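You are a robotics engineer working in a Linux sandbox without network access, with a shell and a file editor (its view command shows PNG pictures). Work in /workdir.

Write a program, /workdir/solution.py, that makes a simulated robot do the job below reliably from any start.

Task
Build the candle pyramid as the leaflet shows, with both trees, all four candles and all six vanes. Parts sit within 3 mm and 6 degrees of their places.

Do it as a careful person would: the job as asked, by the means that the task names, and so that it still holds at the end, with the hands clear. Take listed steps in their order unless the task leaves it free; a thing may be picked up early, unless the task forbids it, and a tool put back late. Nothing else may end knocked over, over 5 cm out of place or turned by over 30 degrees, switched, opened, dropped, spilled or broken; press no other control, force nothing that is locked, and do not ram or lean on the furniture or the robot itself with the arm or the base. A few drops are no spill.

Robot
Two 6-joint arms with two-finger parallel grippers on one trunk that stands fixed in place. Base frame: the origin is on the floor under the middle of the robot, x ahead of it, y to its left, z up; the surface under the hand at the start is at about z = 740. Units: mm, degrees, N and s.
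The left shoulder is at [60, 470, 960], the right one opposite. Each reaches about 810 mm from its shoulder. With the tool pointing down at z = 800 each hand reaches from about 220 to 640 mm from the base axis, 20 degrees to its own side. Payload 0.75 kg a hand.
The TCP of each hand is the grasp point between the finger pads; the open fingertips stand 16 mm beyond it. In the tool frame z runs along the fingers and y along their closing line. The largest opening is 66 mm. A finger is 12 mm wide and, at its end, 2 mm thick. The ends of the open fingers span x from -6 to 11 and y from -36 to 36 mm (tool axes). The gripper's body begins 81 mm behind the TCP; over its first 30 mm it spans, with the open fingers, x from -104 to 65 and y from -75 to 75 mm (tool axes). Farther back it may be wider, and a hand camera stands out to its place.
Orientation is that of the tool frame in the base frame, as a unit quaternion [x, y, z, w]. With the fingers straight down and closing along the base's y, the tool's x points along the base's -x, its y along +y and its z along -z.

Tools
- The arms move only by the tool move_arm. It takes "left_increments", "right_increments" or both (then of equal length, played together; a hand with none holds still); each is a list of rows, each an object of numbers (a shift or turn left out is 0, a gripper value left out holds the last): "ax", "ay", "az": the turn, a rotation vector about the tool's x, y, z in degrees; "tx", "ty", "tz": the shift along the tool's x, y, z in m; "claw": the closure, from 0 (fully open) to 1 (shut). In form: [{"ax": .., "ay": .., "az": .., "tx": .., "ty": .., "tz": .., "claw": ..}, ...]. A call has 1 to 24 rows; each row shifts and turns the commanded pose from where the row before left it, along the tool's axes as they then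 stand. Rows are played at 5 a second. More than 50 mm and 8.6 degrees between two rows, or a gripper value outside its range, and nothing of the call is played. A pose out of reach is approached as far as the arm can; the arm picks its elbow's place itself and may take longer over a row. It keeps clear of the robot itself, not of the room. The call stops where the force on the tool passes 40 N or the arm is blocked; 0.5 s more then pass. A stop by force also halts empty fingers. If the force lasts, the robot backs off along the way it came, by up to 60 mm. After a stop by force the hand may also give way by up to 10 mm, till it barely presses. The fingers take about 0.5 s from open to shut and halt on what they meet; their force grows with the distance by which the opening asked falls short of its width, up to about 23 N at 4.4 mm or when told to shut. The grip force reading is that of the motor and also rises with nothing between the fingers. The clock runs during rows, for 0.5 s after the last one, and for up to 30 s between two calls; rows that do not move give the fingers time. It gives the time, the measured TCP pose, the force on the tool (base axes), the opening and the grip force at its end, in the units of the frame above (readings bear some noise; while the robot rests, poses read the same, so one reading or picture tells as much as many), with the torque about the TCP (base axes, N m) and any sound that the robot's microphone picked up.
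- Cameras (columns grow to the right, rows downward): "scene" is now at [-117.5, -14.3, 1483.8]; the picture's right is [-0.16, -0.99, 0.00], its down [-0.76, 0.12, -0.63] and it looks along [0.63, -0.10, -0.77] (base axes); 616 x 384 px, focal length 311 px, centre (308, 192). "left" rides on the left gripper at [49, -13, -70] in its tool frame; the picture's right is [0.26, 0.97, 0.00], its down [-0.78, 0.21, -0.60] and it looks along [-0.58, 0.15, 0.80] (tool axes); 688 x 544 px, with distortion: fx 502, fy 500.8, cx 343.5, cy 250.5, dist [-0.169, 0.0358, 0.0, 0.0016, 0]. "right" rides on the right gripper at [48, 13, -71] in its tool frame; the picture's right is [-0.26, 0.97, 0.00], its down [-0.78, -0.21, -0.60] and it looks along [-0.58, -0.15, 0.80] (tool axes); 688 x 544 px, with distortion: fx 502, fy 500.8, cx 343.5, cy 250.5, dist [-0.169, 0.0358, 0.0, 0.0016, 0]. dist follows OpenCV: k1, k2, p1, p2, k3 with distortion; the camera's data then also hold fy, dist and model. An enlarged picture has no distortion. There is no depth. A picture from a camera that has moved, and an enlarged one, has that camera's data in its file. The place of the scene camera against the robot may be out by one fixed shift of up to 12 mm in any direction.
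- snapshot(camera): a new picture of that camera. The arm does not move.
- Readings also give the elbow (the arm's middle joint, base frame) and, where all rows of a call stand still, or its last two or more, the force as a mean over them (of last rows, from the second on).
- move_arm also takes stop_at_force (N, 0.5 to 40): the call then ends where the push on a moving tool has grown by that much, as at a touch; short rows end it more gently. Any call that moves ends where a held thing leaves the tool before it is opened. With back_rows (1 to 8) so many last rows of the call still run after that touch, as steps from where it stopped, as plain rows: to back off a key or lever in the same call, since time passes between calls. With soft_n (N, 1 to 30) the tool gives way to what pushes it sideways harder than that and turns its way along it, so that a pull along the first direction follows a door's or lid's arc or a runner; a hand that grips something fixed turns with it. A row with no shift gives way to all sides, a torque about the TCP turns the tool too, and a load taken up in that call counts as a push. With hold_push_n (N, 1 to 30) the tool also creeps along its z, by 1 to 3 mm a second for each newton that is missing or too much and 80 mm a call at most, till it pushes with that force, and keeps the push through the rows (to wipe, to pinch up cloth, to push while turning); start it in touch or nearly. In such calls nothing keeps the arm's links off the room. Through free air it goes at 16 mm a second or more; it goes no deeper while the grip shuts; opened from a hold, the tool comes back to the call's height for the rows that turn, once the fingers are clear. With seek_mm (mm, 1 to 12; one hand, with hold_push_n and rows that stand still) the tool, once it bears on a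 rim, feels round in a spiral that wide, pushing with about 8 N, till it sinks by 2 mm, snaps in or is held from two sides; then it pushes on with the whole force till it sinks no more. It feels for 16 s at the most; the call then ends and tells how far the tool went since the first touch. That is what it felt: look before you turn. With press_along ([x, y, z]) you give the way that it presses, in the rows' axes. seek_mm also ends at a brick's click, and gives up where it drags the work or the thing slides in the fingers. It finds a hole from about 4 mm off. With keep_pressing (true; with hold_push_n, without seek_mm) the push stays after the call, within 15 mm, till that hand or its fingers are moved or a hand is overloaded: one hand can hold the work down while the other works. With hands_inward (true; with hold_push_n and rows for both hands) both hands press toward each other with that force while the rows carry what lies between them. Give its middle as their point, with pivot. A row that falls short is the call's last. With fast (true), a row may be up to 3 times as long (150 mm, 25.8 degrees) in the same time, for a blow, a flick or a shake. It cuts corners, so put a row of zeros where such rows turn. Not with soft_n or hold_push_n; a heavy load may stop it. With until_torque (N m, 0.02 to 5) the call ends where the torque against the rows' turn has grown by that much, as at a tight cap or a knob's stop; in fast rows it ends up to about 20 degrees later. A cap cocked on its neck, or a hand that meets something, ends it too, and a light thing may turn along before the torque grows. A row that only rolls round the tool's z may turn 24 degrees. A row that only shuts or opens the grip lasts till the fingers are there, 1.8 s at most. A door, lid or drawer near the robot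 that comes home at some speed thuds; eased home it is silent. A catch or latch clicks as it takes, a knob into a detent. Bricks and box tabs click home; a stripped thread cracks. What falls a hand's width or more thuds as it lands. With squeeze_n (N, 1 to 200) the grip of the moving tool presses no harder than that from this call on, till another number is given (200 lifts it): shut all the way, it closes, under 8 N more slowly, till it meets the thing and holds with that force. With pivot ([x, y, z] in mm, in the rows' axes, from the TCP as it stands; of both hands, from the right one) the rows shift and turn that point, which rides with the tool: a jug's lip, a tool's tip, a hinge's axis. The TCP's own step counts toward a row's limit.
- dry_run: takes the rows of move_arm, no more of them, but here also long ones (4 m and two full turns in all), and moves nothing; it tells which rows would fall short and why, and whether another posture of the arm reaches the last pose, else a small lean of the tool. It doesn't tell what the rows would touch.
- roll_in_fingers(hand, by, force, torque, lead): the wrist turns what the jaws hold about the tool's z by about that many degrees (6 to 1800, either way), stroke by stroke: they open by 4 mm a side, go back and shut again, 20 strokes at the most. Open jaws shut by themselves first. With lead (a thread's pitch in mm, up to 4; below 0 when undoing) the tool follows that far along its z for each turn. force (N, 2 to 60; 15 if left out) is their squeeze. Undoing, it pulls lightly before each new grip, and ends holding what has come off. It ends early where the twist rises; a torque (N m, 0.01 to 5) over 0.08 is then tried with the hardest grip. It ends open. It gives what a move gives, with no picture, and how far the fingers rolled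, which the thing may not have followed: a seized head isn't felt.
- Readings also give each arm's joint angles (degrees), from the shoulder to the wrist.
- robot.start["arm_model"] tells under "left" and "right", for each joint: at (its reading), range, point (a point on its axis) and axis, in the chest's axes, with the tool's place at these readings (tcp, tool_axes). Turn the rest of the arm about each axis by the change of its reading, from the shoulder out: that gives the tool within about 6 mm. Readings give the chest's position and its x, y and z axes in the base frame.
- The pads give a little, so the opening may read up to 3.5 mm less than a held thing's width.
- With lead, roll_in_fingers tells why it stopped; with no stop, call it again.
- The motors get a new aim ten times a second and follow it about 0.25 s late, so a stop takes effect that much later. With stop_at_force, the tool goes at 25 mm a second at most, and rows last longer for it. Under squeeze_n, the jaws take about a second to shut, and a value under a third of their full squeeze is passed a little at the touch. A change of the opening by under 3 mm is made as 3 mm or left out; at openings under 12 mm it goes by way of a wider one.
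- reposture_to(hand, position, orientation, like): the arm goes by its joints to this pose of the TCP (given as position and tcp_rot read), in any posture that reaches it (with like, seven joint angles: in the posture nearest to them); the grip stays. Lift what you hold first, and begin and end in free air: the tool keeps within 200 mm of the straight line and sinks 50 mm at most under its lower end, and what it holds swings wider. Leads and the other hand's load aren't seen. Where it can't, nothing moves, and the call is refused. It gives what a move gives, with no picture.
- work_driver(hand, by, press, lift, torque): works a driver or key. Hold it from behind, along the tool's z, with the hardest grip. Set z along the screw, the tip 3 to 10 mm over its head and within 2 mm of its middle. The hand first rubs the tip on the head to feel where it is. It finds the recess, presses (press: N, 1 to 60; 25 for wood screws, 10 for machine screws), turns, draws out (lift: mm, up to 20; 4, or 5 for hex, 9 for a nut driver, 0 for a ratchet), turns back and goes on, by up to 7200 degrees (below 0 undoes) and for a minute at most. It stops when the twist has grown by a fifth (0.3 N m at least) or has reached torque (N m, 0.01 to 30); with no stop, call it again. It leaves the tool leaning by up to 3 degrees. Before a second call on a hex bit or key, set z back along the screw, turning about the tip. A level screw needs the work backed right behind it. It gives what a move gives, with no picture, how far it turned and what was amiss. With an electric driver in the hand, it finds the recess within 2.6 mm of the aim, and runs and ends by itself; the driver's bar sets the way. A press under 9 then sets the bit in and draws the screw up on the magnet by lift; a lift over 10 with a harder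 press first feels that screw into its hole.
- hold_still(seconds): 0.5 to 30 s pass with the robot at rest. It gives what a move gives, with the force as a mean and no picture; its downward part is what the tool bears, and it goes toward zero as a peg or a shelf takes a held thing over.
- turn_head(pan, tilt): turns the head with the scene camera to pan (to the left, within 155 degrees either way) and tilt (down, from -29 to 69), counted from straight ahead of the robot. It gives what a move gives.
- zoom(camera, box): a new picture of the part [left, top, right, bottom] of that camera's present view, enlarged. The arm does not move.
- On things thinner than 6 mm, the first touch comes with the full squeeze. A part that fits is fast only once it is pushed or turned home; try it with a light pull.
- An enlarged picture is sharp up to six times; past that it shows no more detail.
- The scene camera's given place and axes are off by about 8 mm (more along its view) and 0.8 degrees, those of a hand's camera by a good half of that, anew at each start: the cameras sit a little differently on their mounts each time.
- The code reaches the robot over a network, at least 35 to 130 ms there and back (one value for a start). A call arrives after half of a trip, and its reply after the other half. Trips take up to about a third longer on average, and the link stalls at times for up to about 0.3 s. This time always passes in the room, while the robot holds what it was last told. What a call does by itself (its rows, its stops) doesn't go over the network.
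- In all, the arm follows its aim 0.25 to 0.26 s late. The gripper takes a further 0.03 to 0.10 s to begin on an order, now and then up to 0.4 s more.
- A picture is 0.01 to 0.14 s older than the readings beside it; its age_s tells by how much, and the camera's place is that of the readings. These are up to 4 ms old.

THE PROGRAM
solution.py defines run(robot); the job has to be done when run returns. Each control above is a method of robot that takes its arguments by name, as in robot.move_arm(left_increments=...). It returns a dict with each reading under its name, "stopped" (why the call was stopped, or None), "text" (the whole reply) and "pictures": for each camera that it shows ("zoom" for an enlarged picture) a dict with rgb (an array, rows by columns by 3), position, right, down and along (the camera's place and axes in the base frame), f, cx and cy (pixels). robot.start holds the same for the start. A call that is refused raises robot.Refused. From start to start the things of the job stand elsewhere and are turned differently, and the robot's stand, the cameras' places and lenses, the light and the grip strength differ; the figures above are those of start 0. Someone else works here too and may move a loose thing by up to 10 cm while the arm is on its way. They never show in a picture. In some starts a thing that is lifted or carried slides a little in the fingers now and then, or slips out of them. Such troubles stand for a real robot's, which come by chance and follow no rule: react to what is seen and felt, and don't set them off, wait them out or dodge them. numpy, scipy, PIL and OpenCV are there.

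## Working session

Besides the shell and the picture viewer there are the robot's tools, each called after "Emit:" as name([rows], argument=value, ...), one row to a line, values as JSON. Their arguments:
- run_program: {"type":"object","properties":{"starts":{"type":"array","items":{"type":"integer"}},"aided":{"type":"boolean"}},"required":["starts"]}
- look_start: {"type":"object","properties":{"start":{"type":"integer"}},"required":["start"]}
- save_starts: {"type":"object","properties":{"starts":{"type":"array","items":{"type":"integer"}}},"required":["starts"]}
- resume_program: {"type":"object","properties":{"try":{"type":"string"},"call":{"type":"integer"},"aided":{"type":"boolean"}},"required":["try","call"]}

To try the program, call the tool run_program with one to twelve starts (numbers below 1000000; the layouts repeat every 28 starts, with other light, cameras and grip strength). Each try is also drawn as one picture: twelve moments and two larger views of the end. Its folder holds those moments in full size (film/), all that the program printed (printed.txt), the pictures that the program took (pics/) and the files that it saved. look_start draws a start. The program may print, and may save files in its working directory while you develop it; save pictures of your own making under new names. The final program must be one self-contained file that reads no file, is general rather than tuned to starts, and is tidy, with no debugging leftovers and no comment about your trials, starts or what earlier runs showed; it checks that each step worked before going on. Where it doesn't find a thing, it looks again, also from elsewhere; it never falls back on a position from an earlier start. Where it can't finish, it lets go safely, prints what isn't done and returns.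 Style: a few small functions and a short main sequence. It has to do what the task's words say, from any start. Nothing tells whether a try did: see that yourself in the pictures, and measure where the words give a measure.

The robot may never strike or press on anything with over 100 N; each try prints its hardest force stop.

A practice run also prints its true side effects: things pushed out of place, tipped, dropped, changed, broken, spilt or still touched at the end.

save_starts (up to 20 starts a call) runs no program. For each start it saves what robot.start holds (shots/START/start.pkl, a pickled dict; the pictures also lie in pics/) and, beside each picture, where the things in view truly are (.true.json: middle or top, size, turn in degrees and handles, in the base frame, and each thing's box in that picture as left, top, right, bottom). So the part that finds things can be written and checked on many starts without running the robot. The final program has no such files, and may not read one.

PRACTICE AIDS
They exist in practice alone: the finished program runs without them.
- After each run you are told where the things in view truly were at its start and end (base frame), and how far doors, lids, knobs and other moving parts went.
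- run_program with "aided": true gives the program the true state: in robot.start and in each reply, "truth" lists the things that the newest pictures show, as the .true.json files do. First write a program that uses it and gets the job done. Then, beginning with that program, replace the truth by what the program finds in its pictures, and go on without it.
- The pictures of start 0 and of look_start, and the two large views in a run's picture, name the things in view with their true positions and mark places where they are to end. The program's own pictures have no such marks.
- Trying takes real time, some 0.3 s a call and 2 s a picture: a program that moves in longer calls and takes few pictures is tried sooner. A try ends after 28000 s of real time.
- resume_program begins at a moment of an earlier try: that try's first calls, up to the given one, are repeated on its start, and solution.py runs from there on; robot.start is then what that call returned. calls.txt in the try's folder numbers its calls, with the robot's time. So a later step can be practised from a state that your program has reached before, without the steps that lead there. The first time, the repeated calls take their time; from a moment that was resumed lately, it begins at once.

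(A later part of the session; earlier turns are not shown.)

```bash
cd /workdir; cat src/c_parts.py; sed -n 1,175p src/j_plan.py
```

```text
# ---------------------------------------------------------------- the things of the job

# For each material: its mean tone, the spread of that, and how its two colour ratios change with brightness.
COLOURS = [
    (FLOOR, (4.35, -0.41, -0.10), (0.38, 0.055, 0.035), (-0.03, 0.0)),
    (BOARD, (4.12, 0.15, -0.345), (0.30, 0.042, 0.035), (0.0, 0.0)),
    (BASE, (4.05, 0.46, -0.54), (0.30, 0.055, 0.05), (0.0, 0.0)),
    (PALE, (4.80, 0.085, -0.41), (0.25, 0.04, 0.038), (-0.08, 0.17)),
    (WOOD, (4.45, 0.23, -0.58), (0.32, 0.045, 0.042), (-0.05, 0.12)),
    (WHITE, (5.0, -0.03, -0.14), (0.28, 0.035, 0.04), (0.0, 0.05)),
    (RED, (3.8, 1.33, -0.24), (0.36, 0.24, 0.07), (-0.2, 0.0)),
    (GREEN, (3.62, -0.71, -0.69), (0.30, 0.08, 0.08), (-0.1, -0.05)),
    (GREEN, (3.1, -0.37, -0.45), (0.5, 0.08, 0.07), (0.0, 0.0)),
    (BRASS, (3.7, 0.45, -1.3), (0.42, 0.17, 0.2), (-0.15, 0.1)),
    (WALL, (5.0, -0.03, -0.03), (0.3, 0.04, 0.04), (0.0, 0.0)),
    (ROBOT, (3.1, -0.04, -0.04), (0.42, 0.09, 0.08), (0.0, 0.0)),
]

CUPS = [(70.75 * a, 70.75 * b) for a in (1, -1) for b in (1, -1)]
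DOWELS = [(75.0, 0.0), (-75.0, 0.0)]
PEGS = [(34.0, 0.0), (-34.0, 0.0)]
SLOTS = turn("z", np.arange(0, 360, 60)) @ shift(18.7, 0, 25)
CANDLE_HOLDERS = [(x, 0.0) for x in (-99, -33, 33, 99)]
POST_HOLDERS = [(26.0, 170.0), (74.0, 170.0)]
SHAFT_HOLDER = (122.0, 170.0)
VANE_STANDS = [(x, y) for x in (-85, 0, 85) for y in (0, 162)]

# Sections through a finger: the tool's z, the span along x, and the span outward from the grip.
FINGER = np.array([(-73, -20, 20, 6, 30), (-50, -27, 27, 6, 27), (-24, -16.5, 17, 3, 21), (15.5, 1, 6, 0, 2)])


def rod(material, radius, low, high, at=(0.0, 0.0)):
    return Lathe(material, [(0, low), (radius, low), (radius, high), (0, high)], at)


def finger(side):
    return [Block(ROBOT, [(x, side * y, z) for z, *spans in FINGER for x in spans[:2] for y in spans[2:]])]


def vane():
    """The origin lies under the shank, in the middle of the tenon."""
    bend = [(93.1 + 12 * np.cos(a), 10.5 + 12 * np.sin(a)) for a in np.radians(np.linspace(100.5, 0, 6))]
    blade = [(x, side * y, z) for x, y in [(30.4, 11), *bend] for side in (1, -1) for z in (1.35, -1.35)]
    tenon = [(side * x, y, z) for x, z in ((7, 0), (7, -18), (5, -20)) for side in (1, -1) for y in (2, -2)]
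    return [box(PALE, (-5.5, 32), (-5.9, 5.9), (0, 13.2)), Block(PALE, tenon),
            Block(PALE, carry(shift(z=6.6) @ turn("x", 28), blade))]


SHAPES = {
    "base": [Lathe(BASE, [(0, 0), (124.7, 0), (124.7, 11.6), (122.9, 15), (121, 18), (0, 18)]), rod(BRASS, 11.8, 18, 21),
             Lathe(WALL, [(0, 18), (3, 18), (3, 38.5), (2.2, 39.3), (0, 39.3)]),
             *(Lathe(PALE, [(0, 18), (4, 18), (4, 34.6), (3, 35.6), (0, 35.6)], at) for at in DOWELS),
             *(Lathe(BRASS, [(0, 18), (16.8, 18), (16.8, 21), (10.5, 21), (10.5, 35.6), (9, 35.6), (7.5, 34), (7.5, 21),
                             (0, 21)], at) for at in CUPS)],
    "rack": [box(BOARD, (-133.9, 145.8), (-29.7, 292.8), (0, 8)), rod(BOARD, 9.5, 8, 28, SHAFT_HOLDER),
             *(rod(BOARD, 10.5, 8, 22, at) for at in CANDLE_HOLDERS),
             *(rod(PALE, 2.5, 8, 18, (x, 68)) for x in (-99, -33)),
             *(box(BOARD, (x - 5, x + 5), (238, 288), (8, 20)) for x in (-38, 52))],
    "tray": [box(BOARD, (-128.4, 128.4), (-29.7, 292.8), (0, 8)),
             *(box(BOARD, (-8, 8), (-13, 13), (8, 30), shift(*at)) for at in VANE_STANDS)],
    "leaflet": [Block(WHITE, [(x, y, z) for x in (-212, 212) for y, z in ((0, 0), (150, 262), (300, 0))])],
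    "turntable": [rod(WHITE, 52, 0, 6), rod(PALE, 11, 6, 46), *(rod(PALE, 3, 6, 18, at) for at in PEGS)],
    "tree": [rod(WOOD, 10, 0, 14),
             Lathe(GREEN, [(0, 14), (14, 14), (14, 22), (10.5, 28), (12, 28), (12, 36), (8, 42), (9, 42), (9, 51),
                           (0.8, 64), (0, 64)])],
    "post": [Lathe(WOOD, [(0, 0), (9.7, 0), (9.7, 21), (7.2, 25.7), (9.3, 30.3), (7.2, 35.6), (9.1, 52.6), (7.1, 69.4),
                          (9.7, 75.6), (9.7, 100), (4, 100), (4, 114.8), (2.8, 116), (0, 116)])],
    "candle": [Lathe(RED, [(0, 0), (6.9, 0), (6.9, 62), (2.2, 69), (0, 70)])],
    "beam": [box(RED, (-90, 90), (-12.8, 12.8), (0, 12)),
             *(rod(HOLE, r, z - 0.03, z + 0.03, (x, 0)) for x, r in ((-75, 4.2), (0, 6.2), (75, 4.2)) for z in (0, 12))],
    "shaft": [Lathe(PALE, [(0, 0), (4, 0), (4, 18), (6, 18), (6, 103.5), (4, 103.5), (4, 122), (3, 123), (0, 123)])],
    "hub": [Lathe(WOOD, [(0, 0), (29, 0), (29, 24), (28, 25), (0, 25)]),
            Lathe(RED, [(0, 25), (8.9, 25), (8.9, 43.7), (6.2, 48.3), (0, 51)]),
            *(box(HOLE, (-7.6, 7.6), (-3.3, 3.3), (-0.03, 0.03), slot) for slot in SLOTS)],
    "vane": vane(),
    "palm": [box(ROBOT, (-20, 20), (-75, 75), (-99, -73)), box(ROBOT, (-40, 24), (-28, 28), (-200, -86)),
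             Block(ROBOT, [(x, y, z) for x, z in ((-40, -115), (-40, -133), (-75, -136), (-115, -116), (-104, -95))
                           for y in (-25, 25)])],
    "trunk": [box(ROBOT, (-200, 180), (-600, 600), (TABLE, 835)),
              *(rod(ROBOT, 95, 835, 1000, (60, y)) for y in (470, -470))],
    "upper arm": [box(ROBOT, (-30, 80), (-40, 40), (0, 330))],
    "forearm": [box(ROBOT, (-30, 30), (-36, 36), (-20, 320))],
    "left finger": finger(1),
    "right finger": finger(-1),
}

# The leaflet's steps: the part, what carries it, its seats on that, and how deep it sinks into them.
STEPS = {
    "turntable": ("base", [shift(z=21) @ turn("z", 90)], 18.3),
    "tree": ("turntable", [shift(*at, 6) for at in PEGS], 12),
    "post": ("base", [shift(*at, 18) for at in DOWELS], 17.6),
    "candle": ("base", [shift(*at, 21) for at in CUPS], 14.6),
    "beam": ("base", [shift(z=118)], 16),
    "shaft": ("base", [shift(z=45)], 85),
    "hub": ("shaft", [shift(z=103.5)], 19.5),
    "vane": ("hub", SLOTS, 20),
}
GUIDES = {"beam": ("post",), "shaft": ("beam", "turntable")}
SPINNING = "turntable", "hub"


# ---------------------------------------------------------------- choosing grips

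PASSING, TOW = 3.0, 40.0
ROUND = turn("z", np.arange(0, 360, 15))
EITHER_WAY = turn("z", [0, 180])


def round_grips(height, leans, bearings=0, depths=0):
    """Grips across a round section, with the hand leaning from its axis."""
    return chain(turn("z", bearings), shift(z=height), turn("y", 180 - np.array(leans)), shift(z=depths), EITHER_WAY)


def flat_grips(places, tips, leans):
    """Grips on two faces, with the fingertips at some height along the z of each place."""
    leans = np.array(leans)
    heights = tips + 15.5 * np.cos(np.radians(leans)) + 2.5 * np.abs(np.sin(np.radians(leans)))
    return chain(places, shift(z=heights) @ turn("y", 180 - leans), EITHER_WAY @ shift(-3.5))


def shank_grips(x, roll, tips, leans, drawback):
    """A family of grips across the shank of a vane, by its faces or, rolled between them, by its edges."""
    width = np.abs(turn("x", roll)[1, 1:3]) @ [11.8, 13.2]
    return flat_grips(shift(x, 0, 6.6) @ turn("x", [roll, roll + 180]), tips, leans), width, drawback + tips / 12


def grip_families(name):
    """The turns that leave a part the same, and its grips as poses of the hand, width and drawback."""
    leans, steep = np.arange(0, 121, 15), np.arange(-60, 61, 15)
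    if name == "turntable":
        rims = chain(turn("z", np.arange(0, 180, 30)), shift(52, 0, 3) @ turn("y", 90) @ turn("z", 90))
        return EITHER_WAY, [(round_grips(37, leans[:6], np.arange(0, 180, 15)), 22, 0),
                            (flat_grips(rims, -22, [-30, 0, 30]), 6, 1)]
    if name == "hub":
        rims = chain(turn("z", [0, 30]), shift(29, 0, 12.5) @ turn("y", 90) @ turn("z", 90))
        return ROUND[::4], [(round_grips(41.5, leans[:3], [0, 15, 30, 45]), 17.8, 0),
                            (round_grips(38.5, leans[3:6], [0, 15, 30, 45]), 17.8, 0),
                            (flat_grips(rims, -17, [-30, 0, 30]), 25, 1), (round_grips(6, [135, 160, 180], [0, 30]), 58, 2)]
    if name == "beam":
        return chain(EITHER_WAY, shift(z=6) @ turn("x", [0, 180]) @ shift(z=-6)), [
            (flat_grips(shift(x), tips, angles), 25.6, (x / 80) ** 3 + tips / 8) for tips in (0.5, 3, 5.5)
            for x, angles in ((0, steep), (25, steep), (50, steep), (72, steep[:5]), (84, [-38, -49, -60]))]
    if name == "vane":
        blade, tenon = shift(z=6.6) @ turn("x", 28 + 90), chain(shift(z=[-9, -13]), turn("x", np.arange(60, 301, 20)))
        return np.eye(4)[None], [
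            *(shank_grips(x, roll, tips, angles, 0.6) for roll in (0, 90) for tips in (-7, -3.5, -1)
              for x, angles in ((4, steep), (11, steep[:8]), (19, steep[:6]))),
            *(shank_grips(x, roll, -6, steep, 3.0) for roll in (22, 45, 68, 112, 135, 158) for x in (4, 22)),
            (flat_grips(tenon @ turn("z", 90), -3, [0]), 14, 2.0),
            *((chain(blade @ shift(80), turn("y", np.arange(150, 391, 20)), shift(z=-depth), EITHER_WAY), 2.7, depth / 30)
              for depth in (2, 14))]
    sections = {"tree": [(18, 28, 0), (47, 18, 1.5), (6, 20, 1)],
                "candle": [(10, 13.8, 0.2), (24, 13.8, 0.2), (42, 13.8, 0), (56, 13.8, 0.1)],
                "post": [(10.5, 19.4, 0.3), (88, 19.4, 0)],
                "shaft": [(35, 12, 0.2), (65, 12, 0.1), (96, 12, 0), (114, 8, 0.4)]}
    return ROUND, [(round_grips(height, angles, 0, depth), width, drawback + (depth / 12) ** 2)
                   for height, width, drawback in sections[name]
                   for angles, depth in ((leans, 0), (leans[:5], -6), ([*leans[3:], 52], -11.5))]


def askew(grips):
    """Ways to pinch the end of the beam at an angle, so that it swings about a corner into line with the pads.

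    Each is the number of a grip, the beam's swing, the width to open for and the drawback.
    """
    for k, grip in enumerate(grips):
        x, _, z = carry(grip, [3.5, 0, 15.5])
        for angle in (-36, -29, -22, -15, 15, 22, 29, 36) if x > 70 else ():
            side, slope = np.sign(angle), np.tan(np.radians(abs(angle)))
            span = 25.6 * np.hypot(1, slope) + (90 - x) * slope
            if span < WIDEST - 7 and z + (90 - x) * (-grip[2, 2] - 0.35) < 14 - 3 * slope:
                yield k, shift(90, -12.8 * side) @ turn("z", angle) @ shift(-90, side * span / 2), span, 0.5 + 3 * slope


def crowding(room, least):
    """The cost of coming so near to something."""
    return np.where(room > least, 2.5 * np.maximum(1 - (room - least) / 8, 0) ** 3, np.inf)


@functools.cache
class Grips:
    """All ways to hold a kind of part, as poses of the hand in the part's frame."""

    def __init__(self, name):
        self.symmetries, families = grip_families(name)
        poses = np.vstack([family[0] for family in families])
        widths, drawbacks = (np.concatenate([np.full(len(f[0]), f[k], float) for f in families]) for k in (1, 2))
        part, back = [Body(name, SHAPES[name], np.eye(4))], shift(z=-np.arange(0, 50, 8.0))[:, None]
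        fits = gaps(part, poses, hand_balls(widths), 2, -np.inf) > -0.4
        fits &= gaps(part, poses @ back, hand_balls(widths + 8), 3, -np.inf).min(0) > 1.5
        slant = angle_between(carry(poses, (49, 0, -70)) - part[0].middle, UP)
        drawbacks += 1.5 * np.maximum(1 - slant / 36, 0) * (name in ("tree", "candle", "post", "shaft"))
        self.poses, self.widths, self.drawbacks = poses[fits], widths[fits], drawbacks[fits]
        self.turned = self.symmetries[:, None] @ self.poses
        ways_in = [(k, np.eye(4), width, 0.0) for k, width in enumerate(self.widths)]
        self.ways_in = [np.array(column) for column in zip(*ways_in, *(askew(self.poses) if name == "beam" else ()))]

    def passing_from(self, grip, width):
        """For each turn and grip, the cost of taking the part so from a hand that holds it."""
        takers = inverse(grip) @ self.turned
        cost = np.where(takers[..., 2, 2] < 0.5, PASSING + 2 * np.maximum(takers[..., 2, 2], 0) + self.drawbacks, np.inf)
        cost[np.linalg.norm(takers[..., :3, 3], axis=-1) < 18] = np.inf
        ok = np.isfinite(cost)
        balls = hand_balls(np.broadcast_to(self.widths + 12, ok.shape)[ok])
        room = gaps(gripper_bodies(width + 10), takers[ok], balls, 30, -np.inf)
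        cost[ok] += crowding(room / 2.5, 1.5)
        return cost

    def passing(self):
        return np.array([self.passing_from(grip, width).min(0) for grip, width in zip(self.poses, self.widths)])


def distrust(part, grips):
    """The cost of grips for being like those that have failed on a part."""
    return sum(2.0 * np.all(np.abs(grips - failed) < (0.45, 0.45, 0.45, 9), (-1, -2)) for failed in part.failed_grips)


def glare(arm, hands):
    """The cost of a hand's camera looking up into the light."""
    return np.maximum(hands[..., 2, :3] @ arm.mount[:3, 2] + 0.5, 0)


def station(arm, hands, widths, rise, obstacles, extra=0.0, caution=1.0):
    """The cost of gripping or letting go at each pose of the hand, and the best opening for it.

    Of the poses that differ only in their first index, the dearer ones are not checked and are given up.
    """
    stops = np.stack([hands, hands @ shift(z=-18), hands @ shift(z=-STANDOFF), shift(z=rise / 2) @ hands, shift(z=rise) @ hands])
    joints = arm.true.joints_for(stops)
    least, widths = 2 * awkwardness(joints).max(0) + 3 * glare(arm, hands) + extra, np.broadcast_to(widths, hands.shape[:-2])
    costs, openings, ranks = np.full(least.shape, np.inf), np.zeros(least.shape), least.argsort(0).argsort(0)
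    for batch in range(14):
        for margin, drawback in ((16, 0), (8, 0.7)):
            due = (ranks >= 2 ** batch - 1) & (ranks < 2 ** (batch + 1) - 1) & (least + drawback < costs.min(0) - 0.05)
            if due.any():
                opening = np.minimum(widths[due] + margin, WIDEST)
                room = gaps(obstacles, hands[due], hand_balls(widths[due]), 9)
                for stop in joints:
                    room = np.minimum(room, room_at(arm, stop[due], hand_balls(opening), obstacles, 9))
                cost = least[due] + drawback + caution * crowding(room, 0.8)
                openings[due], costs[due] = np.where(cost < costs[due], opening, openings[due]), np.minimum(cost, costs[due])
    return costs, openings


def placing(world, arm, part, seats, grips, widths):
    """For each seat and turn of the part, and each grip, the cost of setting it in and the opening to let go with."""
    hands = chain([seat.pose for seat in seats], Grips(part.name).symmetries)[:, None] @ grips
    eyes, feet = (inverse(hands) @ world.head.pose)[..., :3, 3], inverse(grips)[..., :3, 3]
    hidden = screened(gripper_bodies(WIDEST)[:1], feet, eyes)
    leverage = (np.linalg.norm(grips[..., :2, 3], axis=-1) / 36) ** 3
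    return station(arm, hands, widths, STEPS[part.name][2] + HOVER, world.fixed(part), 0.6 * hidden + leverage, 2.0)


def onward_costs(world, part, seats):
    """For each arm and grip, the cost of getting the part into a seat: directly, then with ever more passes."""
    grips = Grips(part.name)
    costs = {arm: placing(world, arm, part, seats, grips.poses, grips.widths)[0].min(0) for arm in world.arms}
    while True:
        yield costs
        costs = {arm: np.minimum(costs[arm], (grips.passing + costs[arm.other]).min(1)) for arm in world.arms}


def pick_plan(world, parts, seats):
    """The cheapest way to pick up one of some parts: its cost, the part, the arm, the hand's pose on the part before
    and after it shuts, the grip's width and the opening.
    """
    grips, plans = Grips(parts[0].name), []
    numbers, swings, spans, drawbacks = grips.ways_in
    hands = chain(grips.symmetries, swings @ grips.poses[numbers])
    for passes, onward in zip(range(3), onward_costs(world, parts[0], seats)):
        for part, arm in itertools.product(parts, world.arms):
            extra = np.resize(drawbacks + (grips.drawbacks + onward[arm])[numbers], len(hands)) + distrust(part, hands)
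            cost, openings = station(arm, part.pose @ hands, np.resize(spans, len(hands)), world.headroom(part),
```

```bash
cd /workdir; sed -n 175,330p src/j_plan.py
```

```text
            cost, openings = station(arm, part.pose @ hands, np.resize(spans, len(hands)), world.headroom(part),
                                     world.fixed(part), extra)
            k = cost.argmin()
            at = k // len(numbers), numbers[k % len(numbers)]
            plans.append((cost[k], part, arm, hands[k], grips.turned[at], grips.widths[at[1]], openings[k]))
        if cheapest(plans)[0] < PASSING * (passes + 1):
            break
    return cheapest(plans)


def place_plan(world, arm, seats):
    """The cheapest way to set the held part in: its cost, the seat, the part's turn in it and the opening."""
    cost, openings = placing(world, arm, arm.load, seats, inverse(arm.load.local), arm.opening + 1.5)
    k, turns = cost.argmin(), Grips(arm.load.name).symmetries
    return cost[k, 0], seats[k // len(turns)], turns[k % len(turns)], openings[k, 0]


def meetings(world, giver):
    """Poses of a hand for passing its part on, well over the table and the things on it, with the cost of each."""
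    places = shift(*np.meshgrid([300, 360, 420, 480], [-240, -160, -80, 0, 80, 160, 240], TABLE + np.array([130, 200, 270])))
    hands = places.reshape(-1, 1, 4, 4) @ np.eye(4)[None].repeat(500, 0)
    hands[..., :3, :3] = Rotation.random(hands[..., 0, 0].size, 0).as_matrix().reshape(hands[..., :3, :3].shape)
    joints = giver.true.joints_for(np.stack([hands, hands @ shift(z=-STANDOFF)]))
    cost = awkwardness(joints).max(0) + np.abs(joints[0] - giver.joints).mean(-1) / 150 + glare(giver, hands)
    hands, joints, cost = hands[cost < 1.2], joints[:, cost < 1.2], cost[cost < 1.2]
    under = carry(hands, giver.load.local[:3, 3])
    cost += (under[:, 2] - TABLE) / 400 + np.maximum(1 - inset(world.top, under) / 120, 0)
    cost += np.maximum(1 - np.linalg.norm((under - world.one("base").position)[:, :2], axis=1) / 200, 0)
    return hands, joints, cost


def clear_meeting(world, giver, mine, theirs, opening):
    """Whether both arms have room at these joint angles."""
    bodies = Stance(giver, mine[0] - giver.errors, giver.opening).bodies
    return (room_at(giver, mine, burden(giver, 16), world.fixed(giver.load), 35).min() >= 35
            and room_at(giver.other, theirs, hand_balls(opening), world.fixed(giver.load), 35).min() >= 35
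            and room_at(giver.other, theirs, hand_balls(opening), bodies[3:], 35).min() >= 35)


def pass_plan(world, giver, onward, limit):
    """The cheapest way under a limit to pass the held part on: its cost, the giver's joints, the new grip, its width."""
    part, taker, grips, plans = giver.load, giver.other, Grips(giver.load.name), []
    costs = grips.passing_from(inverse(part.local), giver.opening + 1.5) + onward[taker] + distrust(part, grips.turned)
    choices = [np.unravel_index(k, costs.shape) for k in np.argsort(costs, None)[:25] if costs.flat[k] < limit]
    hands, mine, efforts = meetings(world, giver) if choices else [None] * 3
    for at in choices:
        grip, width = grips.turned[at], grips.widths[at[1]]
        theirs = taker.true.joints_for(hands @ part.local @ grip @ shift(z=[0, -STANDOFF])[:, None])
        cost = costs[at] + (efforts + awkwardness(theirs).max(0) + glare(taker, hands @ part.local @ grip)) / 2
        for k in np.argsort(cost)[:40]:
            if cost[k] < min(limit, cheapest(plans)[0]) and clear_meeting(world, giver, mine[:, k], theirs[:, k], width + 14):
                plans.append((cost[k], mine[0, k], grip, width))
    return cheapest(plans)


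def pulls(world, arm, part):
    """Ways to slide a part, the best first: each with the cost of taking the part where it then lies, and the shift."""
    grips, shoulder, found = Grips(part.name), arm.true.shoulder[:3, 3], []
    for bearing, length in itertools.product(heading(shoulder - part.centre) + np.arange(0, 360, 30), (25, 40, 55)):
        pull = carry(turn("z", bearing), (length, 0, 0))
        rooms = gaps(world.fixed(part), shift(*np.outer(pull, np.linspace(0, 1, 9))), body_balls(part, shift(z=2) @ part.pose))
        hands = shift(*0.8 * pull) @ part.pose @ grips.turned
        taking = station(arm, hands.reshape(-1, 4, 4), np.resize(grips.widths, hands.size // 16), LIFT, world.fixed(part))[0]
        reach = ((np.linalg.norm((part.centre + pull - shoulder)[:2]) - 430) / 70) ** 2
        if inset(world.top, part.centre + pull) > part.radius / 2:
            found.append((min(taking.min(), 6) + reach + max(min(rooms[0], 0) - rooms.min() - 1, 0) / 2, pull))
    return sorted(found, key=lambda entry: entry[0])


def hook_for(world, arm, part, pull):
    """The cheapest way to set shut fingertips behind a part and pull them along: its cost and the hand's pose."""
    span, back = np.arange(-part.radius - 30, part.radius + 35, 5), -unit(pull)
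    tips = chain(shift(*part.centre[:2], TABLE) @ turn("z", heading(back)), shift(*np.meshgrid(span, span, np.arange(3, 28, 3))))
    tips = tips[gaps([part], tips, np.zeros((1, 4))) > 2.5]
    for aside in (-7, 7):
        tips = tips[gaps([part], tips, np.array([(-x, aside, 5, 0) for x in range(10, 36, 5)])) < 0]
    track = np.outer(np.arange(0, np.linalg.norm(pull) + 15, 5), [-1, 0, 0, 0])
    bearings = heading(part.centre - arm.true.shoulder[:3, 3]) - heading(back) + np.arange(-40, 41, 20)
    hands = chain(tips[gaps(world.fixed(part), tips, track) > 1.5], turn("z", bearings),
                  turn("y", 180 - np.array([15, 28, 40, 50])), EITHER_WAY @ shift(*-FINGERTIP))
    hands = hands[np.abs(gaps([part], hands, hand_balls(0)[HAND_BALLS[:, 2] > -15], 5, -np.inf) - 2) < 1.5]
    joints = arm.true.joints_for(shift(*np.array([LIFT * UP, 0 * UP, pull / 2, pull, pull + LIFT * UP]).T)[:, None] @ hands)
    place = carry(hands, FINGERTIP) - part.centre
    cost = awkwardness(joints).max(0) + (place @ (back + 4 * UP) + np.abs(place @ np.cross(back, UP))) / 30
    some = np.argsort(cost)[:min(1500, np.isfinite(cost).sum())]
    cost = cost[some] + crowding(room_at(arm, joints[:, some], hand_balls(0), world.fixed(part)).min(0), 0.8)
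    return cheapest(zip(cost, hands[some]))


def hook_plan(world, part):
    """The cheapest way to slide a part to where it can be taken: its cost, the arm, its pose and the pull."""
    arm, plans = min(world.arms, key=lambda arm: np.linalg.norm(part.centre - arm.true.shoulder[:3, 3])), []
    for cost, pull in pulls(world, arm, part):
        effort, *hand = hook_for(world, arm, part, pull) if len(plans) < 4 else [np.inf]
        plans += [(cost + effort, arm, *hand, pull)] if effort < np.inf else []
    return cheapest(plans)


def tow_plan(world):
    """The cheapest way to take hold of the base by a candle cup: its cost, the arm, the grip and the opening."""
    base, plans = world.one("base"), []
    grips = chain([shift(*at) for at in CUPS], ROUND, round_grips(32, [0, 15, 30, 45], 0, -8))
    for arm in world.arms:
        hands = base.pose @ grips
        ends = awkwardness(arm.true.joints_for(shift(-TOW) @ hands))
        cost, openings = station(arm, hands, 27.0, LIFT, world.fixed(), ends + hands[:, 0, 3] / 100)
        plans.append((cost.min(), arm, grips[cost.argmin()], openings[cost.argmin()]))
    return cheapest(plans)


def out_of_reach(world):
    """Whether the base stands so far off that neither hand gets to one of its cups."""
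    cups = carry(world.one("base").pose, np.c_[CUPS, np.zeros(len(CUPS))])
    return np.min([np.linalg.norm((cups - arm.true.shoulder[:3, 3])[:, :2], axis=1) for arm in world.arms], 0).max() > 732


def sweep_plan(world, angle):
    """The cheapest way to spin the rotor by pushing a blade with shut fingertips: its cost, the arm and its poses."""
    hub, way, plans = world.one("hub"), np.sign(angle), []
    vanes = [vane for vane in world.riders(hub) if vane is not hub]
    bearings = np.r_[np.linspace(-30 * way, angle - 18 * way, int(abs(angle) / 5) + 3), angle - 26 * way]
    leans = chain(ROUND[::2], turn("y", [180, 165, 150]), ROUND[::3] @ shift(*-FINGERTIP))
    for arm, vane in itertools.product(world.arms, vanes):
        tips = hub.position + carry(turn("z", heading(vane.pose[:, 0]) + bearings), (75, 0, 20))
        hands = shift(*tips.T)[:, None] @ leans
        joints = arm.true.joints_for(np.r_[hands[::3], shift(z=LIFT + 15) @ hands[[0, -1]]])
        cost = awkwardness(joints).max(0) + glare(arm, leans) + 1 + leans[:, 2, 2]
        some = np.argsort(cost)[:min(20, np.isfinite(cost).sum())]
        room = np.minimum(room_at(arm, joints[0, some], hand_balls(0), vanes, 20),
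                          room_at(arm, joints[:, some], hand_balls(0), world.fixed(*vanes), 20).min(0))
        plans += [(each, arm, hands[:, k]) for each, k in zip(cost[some] + crowding(room, 5), some)]
    return cheapest(plans)


def press_plan(world, vane):
    """The cheapest way to set shut fingertips on a vane, over its tenon: its cost, the arm and its pose."""
    spot = shift(*carry(vane.pose, [2, 0, 13.2]))
    hands = chain(spot, ROUND, turn("y", [180, 168, 156, 144]), ROUND[::3] @ shift(*-FINGERTIP))
    leaning = (angle_between(hands[:, :3, 2], -UP) / 30) ** 2
    costs = {arm: station(arm, hands, 0.0, LIFT + 15, world.fixed(vane), leaning)[0] for arm in world.arms}
    return cheapest((cost.min(), arm, hands[cost.argmin()]) for arm, cost in costs.items())


def aside_plan(world, arm):
    """The cheapest way to lay the held part on a free piece of the table: its cost, the hand's pose, the opening."""
    part, spots = arm.load, chain(shift(*np.meshgrid(range(260, 661, 40), range(-640, 641, 40), TABLE + 20)))
    spots = spots[(inset(world.top, spots[:, :3, 3]) > part.radius + 25)]
    room = gaps(world.fixed(part), spots, np.zeros((1, 4)), part.radius + 40, -np.inf)
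    spots = spots[np.argsort(np.abs(np.linalg.norm((spots - arm.true.shoulder)[:, :2, 3], axis=1) - 430) / 4 - room)[:6]]
    turns = chain(ROUND[::2], turn("y", [0, 90, 180, 270]), turn("z", np.arange(0, 360, 30)), shift(*-part.middle))
    heights = 3 - carry(turns, part.corners)[..., 2].min(1)
    hands = chain(spots, shift(z=heights - 20) @ turns, inverse(part.local))
    toppling = np.resize(heights / 15 * (turns[:, 2, 2] < 0.9), len(hands))
    cost, openings = station(arm, hands, arm.opening + 1.5, LIFT, world.fixed(part), toppling)
    return cost.min(), hands[cost.argmin()], openings[cost.argmin()]
```

```bash
cd /workdir; cat src/f_arm.py | sed -n 60,260p; awk '/vane try/{p=1} p' runs/037_start124/out.txt | grep -n "pick vane\|grasp miss\|board\|Setback\|fixture" | sed -e 's/  */ /g' | cut -c1-150 | head -24
```

```text
        self.state[-6:] *= fading
        self.doubt[-6:] *= fading
        self.doubt[:, -6:] *= fading
        self.doubt[-6:, -6:] += np.diag((1 - fading ** 2) * (0.7 * self.NOISE) ** 2)
        worst = np.max(np.abs(ways * (lag - self.lag(q, ways))) / self.NOISE)
        print(f"   surprise {worst:.1f} travel {travel:.0f}") if worst > 9 else 0  #D
        self.doubt[:6, :6] += np.clip((worst / 6) ** 2 - 1, 0, 25) * spread(2, 0.5)
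        for k, terms, seen, noise, way in zip(range(-6, 0), self.terms(q, ways), lag, self.NOISE, ways):
            surprise = abs(way) * (seen - terms @ self.state)
            self.doubt[k, k] += max(surprise ** 2 / 4 - terms @ self.doubt @ terms - noise ** 2, 0)
            gain = abs(way) * self.doubt @ terms / (terms @ self.doubt @ terms + noise ** 2)
            self.state += gain * surprise
            self.doubt -= np.outer(gain, terms @ self.doubt)


class Arm:
    """Knows where its hand truly is, and leads it there against the friction in the joints."""

    def __init__(self, robot, side, reply, shot):
        self.robot, self.side = robot, side
        self.load = self.stance = self.other = None
        self.nominal, self.true, self.errors = Linkage(side), Linkage(side), np.zeros(6)
        self.mount = inverse(self.nominal.tool(self.nominal.read(reply))) @ camera_pose(shot)
        self.rest = self.nominal.joints_for(shift(280, -540 * SIDES[side], 1100) @ turn("y", 180))
        self.note(reply)
        self.start_afresh()

    def start_afresh(self):
        """Takes the present pose for the commanded one, which the robot does not tell."""
        self.command, self.friction = self.stance.joints, Friction(self.nominal, self.stance.joints)

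    @property
    def pose(self):
        return self.stance.pose

    @property
    def joints(self):
        return self.stance.joints + self.errors

    def note(self, reply):
        self.opening, self.force = reply[self.side + "_opening"], np.array(reply[self.side + "_contact_force"])
        self.stance = Stance(self, self.nominal.read(reply), self.opening)
        if self.load is not None:
            self.load.parent = self.stance

    def joints_at(self, poses):
        """The true joint angles that put the hand at poses near its present one."""
        spin = Rotation.from_rotvec(-self.stance.drift[3:], degrees=True).as_matrix()
        poses = np.array(poses)
        poses[..., :3, :3], poses[..., :3, 3] = spin @ poses[..., :3, :3], poses[..., :3, 3] - self.stance.drift[:3]
        return self.true.joints_for(poses)

    def rows_to(self, command, stride, ease=False):
        way = np.linspace(self.command, command, 7)
        poses = self.nominal.tool(way)
        steps = np.array([offset(b, a) for a, b in zip(poses, poses[1:])])
        count = int(6 * max(np.linalg.norm(steps[:, :3], axis=1).max() / stride,
                            np.linalg.norm(steps[:, 3:], axis=1).max() / 7.5, np.abs(way[1] - way[0]).max() / 11)) + 1
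        shares = np.r_[np.arange(count), [count - 0.45, count - 0.15] if ease and count > 1 else [], count] / count
        poses, self.command = self.nominal.tool(way[0] + shares[:, None] * (command - way[0])), command
        steps = [offset(inverse(a) @ b, np.eye(4)) / [1000, 1000, 1000, 1, 1, 1] for a, b in zip(poses, poses[1:])]
        return [dict(zip(("tx", "ty", "tz", "ax", "ay", "az"), step.tolist())) for step in steps]

    def play(self, rows):
        for first in range(0, len(rows), 24):
            reply = self.robot.move_arm(**{self.side + "_increments": rows[first:first + 24]})
            self.note(reply)
            self.other.note(reply)
            if reply["stopped"]:
                self.start_afresh()
                raise Trouble(f"the {self.side} arm was stopped: {reply['stopped']}")

    def follow(self, path, free=True, stride=42.0):
        """Goes through joint angles. In free air it learns how the joints trail."""
        if not np.isfinite(path).all():
            raise Trouble(f"the {self.side} arm cannot reach there")
        rows, start = [], self.stance.joints
        last, path = start, np.array(path) - self.errors
        for k, joints in enumerate(path):
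            ways = np.sign(joints - last) * (np.abs(joints - last) > (0.025, 0.025, 0.04, 0.1, 0.1, 0.1))
            rows += self.rows_to(joints + self.friction.lag(joints, ways), stride, k == len(path) - 1)
            last = np.where(ways, joints, last)
        self.play(rows + [{}, {}])
        now = self.stance.joints
        if np.linalg.norm(offset(*self.nominal.tool(np.array([now, path[-1]]))) * [1, 1, 1, 5, 5, 5]) > 45:
            self.start_afresh()
            raise Trouble(f"the {self.side} arm did not get where it was sent")
        if free:
            self.friction.learn(now, ways, self.command - now, np.abs(now - start).max())

    def line(self, goal, stride=8.0, free=True):
        """Goes straight to a pose near by."""
        step = offset(goal, self.pose)
        count = int(max(np.linalg.norm(step[:3]) / stride, np.linalg.norm(step[3:]) / 4)) + 1
        self.follow(self.joints_at([nudged(self.pose, step * (k + 1) / count) for k in range(count)]), free)

    def miss(self, goal, point=(0, 0, 0)):
        """The nudge about a point of the hand that is still wanting."""
        return offset(goal @ shift(*point), self.pose @ shift(*point))

    def settle(self, goal, point=(0, 0, 0), slack=(1.0, 1.0, 1.2), free=True):
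        """Goes to a pose near by, and again if a point of the hand misses its place by more than the slack."""
        for _ in range(4):
            self.line(goal, free=free)
            print(f"      feed settle miss {self.miss(goal, point).round(1)}")  #D
            if np.linalg.norm(self.miss(goal, point)[:3] / slack) < 1:
                break

    def feed(self, goal, way, point=(0, 0, 0), beyond=0.0, patience=3):
        """Steps along a way to a goal, or presses a little beyond it; gives how far short of the goal it stays.

        Where the hand or its load is held up, it keeps pressing lightly and works round the line in a small spiral.
        """
        aim = short = self.miss(goal, point)[:3] @ way
        aside, stalls = np.zeros(3), 0
        for step in (3, 2.5, 2.5, *[4] * 60):
            aim, before = max(aim - step, short - GIVE - min(stalls, 4) / 2, -beyond), short
            stir = 0.5 * np.sqrt(max(stalls - 1, 0)) * np.cross(way, turn("z", 137.5 * stalls)[:3, 0])
            self.line(shift(*aside + stir - way * aim) @ goal, free=False)
            miss = self.miss(goal, point)[:3]
            short = miss @ way
            print(f"      feed aim {aim:.1f} miss {self.miss(goal, point).round(1)} F {self.force}")  #D
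            stalls = stalls + 1 if before - short < 0.7 and short - aim > 1.5 else 0
            aside = aside + 0.7 * (miss + stir - way * short) if short - aim > 1.8 else aside / 2
            if stalls > (patience if short > 2.5 else 1) or (aim == -beyond and short < 1.4):
                break
        return short

    def has_lost_load(self):
        return self.load is not None and self.opening < min(self.held_opening - 1.0, 1.5)

    def check_load(self):
        if self.has_lost_load():
            raise Trouble(f"the {self.load.name} has slipped out of the fingers")

    def open_to(self, opening):
        self.play([{"claw": float(np.clip(1 - opening / WIDEST, 0, 1))}])


class Calibration:
    """The errors of an arm's joint readings, its camera's mount and its shoulder, as the unknown of a fit."""
    covariance = block_diag(2.5 ** 2 * np.eye(6), spread(3.5, 0.5), spread(3.5, [0.3, 0.3, 0.01]))

    def __init__(self, arm):
        self.arm, self.home, self.stances = arm, arm.mount, {}

    def add(self, stance, camera, doubt):
        """Takes in where the camera was found to be at one more stance."""
        self.stances[stance] = camera, np.diag(doubt ** -2.0)
        for _ in range(3):
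            normal = np.linalg.inv(self.covariance)
            push = -normal @ self.strain()
            for each, (seen, weight) in self.stances.items():
                each.update()
                slopes = self.effect(each)
                normal += slopes.T @ weight @ slopes
                push += slopes.T @ weight @ offset(seen, each.camera.pose)
            self.move(np.linalg.solve(normal, push))

    def effect(self, stance):
        """The nudge of the camera at a stance for a unit of each error."""
        eye, axes, linkage = stance.camera.position, stance.pose[:3, :3], self.arm.true
        return np.c_[linkage.jacobian(stance.joints + self.arm.errors, eye), block_diag(axes, axes),
                     lever(eye - linkage.shoulder[:3, 3])]

    def strain(self):
        arm = self.arm
        return np.r_[arm.errors, offset(arm.mount, self.home), offset(arm.true.shoulder, arm.nominal.shoulder)]

    def slopes(self, outline):
        stance = outline.picture.camera.parent
        if stance not in self.stances:
            return np.zeros((len(outline.points), len(self.covariance)))
        return outline.gradient(stance.camera) @ self.effect(stance)

    def move(self, step):
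        arm = self.arm
        arm.errors, arm.mount = arm.errors + step[:6], nudged(arm.mount, step[6:12])
        arm.true.shoulder = nudged(arm.true.shoulder, step[12:])
        for stance in {*self.stances, arm.stance}:
            stance.update()


class Drift:
    """What is left of the error of one stance, as the unknown of a fit."""

    def __init__(self, stance, covariance):
        self.stance, self.covariance = stance, covariance

    def strain(self):
        return self.stance.drift

    def slopes(self, outline):
        return outline.gradient(self.stance)

    def move(self, step):
        self.stance.drift = self.stance.drift + step
        self.stance.update()
8: pick vane cost 2.6 left at [16. -0. 22.] lean 32 width 11.8 open 28 skew 0
13: grasp miss [-0.3 0.7 0.5 0.2 0.3 -0.1] opening 10.9 width 11.8
14: board tray hits [68, 50, 21]
46: pick vane cost 3.3 left at [13. 0. 18.] lean 43 width 11.8 open 28 skew 0
53: grasp miss [ 1.4 -0.1 0.6 -0.1 -0.3 0.1] opening 10.9 width 11.8
54: board tray hits [12, 21, 28]
64: grasp miss [-0.4 -0.2 -0.9 -0. -0. 0.1] opening 2.1 width 2.7
74: grasp miss [ 0.1 0.2 -0.1 0. -0.1 0.1] opening 10.9 width 11.8
102: pick vane cost 6.9 left at [ 22. -14. 7.] lean 16 width 13.2 open 29 skew 0
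104:Setback: the vane is no longer where it was
106: fixture tray [0, 14, 15, 17] moved [-77.6 59.9 0.5 -0. 0. -39.5]
127: pick vane cost 5.6 left at [80. 2. 8.] lean 70 width 2.7 open 19 skew 0
139: grasp miss [-4.2 -4.1 -1.5 -0.3 -0.2 -0.7] opening 18.5 width 2.7
140:Setback: the fingers did not close on the vane as expected
142: fixture tray [18, 34, 34, 15] moved [ 20. 27.8 0.4 -0. 0. -15.5]
157: pick vane cost 6.1 left at [78. 12. 13.] lean 70 width 2.7 open 19 skew 0
164: grasp miss [-1.1 -0.2 -0.7 0. 0. 0. ] opening 2.1 width 2.7
175: grasp miss [ 0.2 -0.1 -0.2 0.1 -0. -0.1] opening 10.9 width 11.8
199: pick vane cost 4.2 left at [ 73. -11. 1.] lean 54 width 2.7 open 19 skew 0
205: grasp miss [-0. 0.5 0.4 0.2 -0.1 0.1] opening 2.1 width 2.7
215: grasp miss [-0.6 0. -0.3 0.1 0.1 0.1] opening 10.9 width 11.8
241: pick vane cost 5.2 left at [ 73. -11. 1.] lean 53 width 2.7 open 19 skew 0
247: grasp miss [-0.3 -0.9 0.5 -0.4 0.2 -0.1] opening 2.1 width 2.7
258: grasp miss [-1.9 0.3 0. -0.2 0.1 0.1] opening 10.9 width 11.8
```

```bash
cd /workdir; for d in runs/042* runs/038* runs/039* runs/04[01]*; do awk -v d=$(basename $d) '/pick /{p=$0} /grasp miss/{g=$0} /loose/{gsub(/[][]/," "); if (p!="") {gsub(/  +/," ",p); printf "\n%s %s |", d, substr(p,1,80); p=""}; printf " k%s z%s Fz%s;", $2,$6,$13}' $d/out.txt; done | cut -c1-220; echo; grep -n "def gaps" -A28 src/*.py | cut -d- -f3- | head -50
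```

```text
042_start140  pick beam cost 9.0 right at [-86. 0. 12.] lean 54 width 25.6 open 40 skew 15 | k0 z0.9 Fz-10.2; k0 z1. Fz-9.7;
042_start140  pick vane cost 4.7 left at [25. 7. 14.] lean 51 width 17.67766952966369 open 34 | k0 z1.7 Fz-10.4; k0 z-1.5 Fz-7.3;
042_start142  pick vane cost 5.7 left at [ 0. 9. -22.] lean 17 width 14.0 open 30 skew 0 | k0 z2.3 Fz-8.3; k0 z2.2 Fz-8.7;
042_start143  pick vane cost 1.8 left at [14. 0. 22.] lean 28 width 11.8 open 28 skew 0 | k0 z-0.1 Fz-7.5; k0 z-0. Fz-8.;
042_start143  pick vane cost 3.4 left at [22. 0. 19.] lean 38 width 11.8 open 20 skew 0 | k0 z2.5 Fz-9.8; k0 z1.6 Fz-7.3;
042_start145  pick vane cost 2.9 left at [16. -0. 22.] lean 32 width 11.8 open 28 skew 0 | k0 z2.2 Fz-8.3; k0 z1.8 Fz-7.;
042_start145  pick vane cost 3.1 left at [25. 7. 14.] lean 45 width 17.67766952966369 open 34 | k0 z3.5 Fz-10.; k1 z1.7 Fz4.2; k0 z2.3 Fz-9.4;
042_start146  pick vane cost 3.0 left at [25. 7. 14.] lean 47 width 17.67766952966369 open 34 | k0 z4.4 Fz-8.9; k1 z1.2 Fz3.3; k0 z1.2 Fz-9.1;
042_start152  pick vane cost 2.7 left at [16. -0. 22.] lean 32 width 11.8 open 28 skew 0 | k0 z0.7 Fz-6.7; k0 z0.8 Fz-6.8;
042_start152  pick vane cost 3.1 left at [25. 7. 14.] lean 45 width 17.67766952966369 open 34 | k0 z1.4 Fz-8.9; k0 z-0. Fz-8.3;
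042_start152  pick vane cost 5.3 left at [25. 3. 15.] lean 27 width 15.885576516978134 open 3 | k0 z5.1 Fz-11.3; k1 z3. Fz-0.7; k0 z6.7 Fz-11.8; k1 z4. Fz-1.8; k2 z6.8 Fz-10.; k3 z3.8 Fz-1.5; k4 z5.4 Fz-10.1; k5 z3.9 Fz-
042_start155  pick vane cost 0.4 left at [22. 0. 16.] lean 13 width 11.8 open 28 skew 0 | k0 z4.9 Fz-12.2; k1 z4.6 Fz-11.; k2 z5.8 Fz-10.; k3 z2.4 Fz3.4; k0 z1.9 Fz-5.6;
042_start159  pick vane cost 4.0 left at [81. -2. 6.] lean 19 width 2.7 open 19 skew 0 | k0 z2. Fz-8.; k0 z2.4 Fz-8.8;
038_start124  pick vane cost 3.3 left at [13. 0. 18.] lean 43 width 11.8 open 28 skew 0 | k0 z1.4 Fz-9.5; k0 z1.9 Fz-7.8;
038_start124  pick vane cost 3.4 left at [25. 7. 14.] lean 46 width 17.67766952966369 open 34 | k0 z3.4 Fz-9.4; k1 z0.9 Fz4.; k0 z1.4 Fz-6.5;

src/b_shape.py:176:def gaps(bodies, poses, balls, limit=15.0, floor=TABLE):
    """For balls (x, y, z, radius) at each pose, the room between them and the bodies or the floor, up to the limit."""
    centres = carry(poses, balls[..., :3])
    radii = np.broadcast_to(balls[..., 3], centres.shape[:-1])
    points, reach = np.ascontiguousarray(centres.reshape(-1, 3).T), limit + radii.ravel()
    room, low, high = points[2] - floor, points - reach, points + reach
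    least, most = low.min(1, initial=np.inf), high.max(1, initial=-np.inf)
    for body in bodies:
        corners = carry(body.pose, body.corners)
        a, b = corners.min(0), corners.max(0)
        if np.all((least < b) & (most > a)):
            near = np.flatnonzero((low[2] < b[2]) & (low[1] < b[1]) & (high[1] > a[1]) & (low[0] < b[0]) & (high[0] > a[0]))
            room[near] = np.minimum(room[near], body.distance(points[:, near].T, reach[near]))
    return np.minimum((room.reshape(radii.shape) - radii).min(-1), limit)


def screened(bodies, points, eyes):
    """Whether bodies stand in the lines of sight to some points."""
    line = points[..., None, :] + unit(eyes - points)[..., None, :] * np.arange(32, 230, 14)[:, None]
    return gaps(bodies, np.eye(4), np.insert(line, 3, 8.0, -1), 5, -np.inf) < 0


def inset(region, points):
    """How far points lie inside of a level region, given by the lines round it."""
    return -np.max(points[..., :2] @ region[:, :2].T + region[:, 2], -1)


def cast(bodies, eye, rays):
    """What unit rays meet first: the distance, the material and the solid's number (100 a body)."""
```

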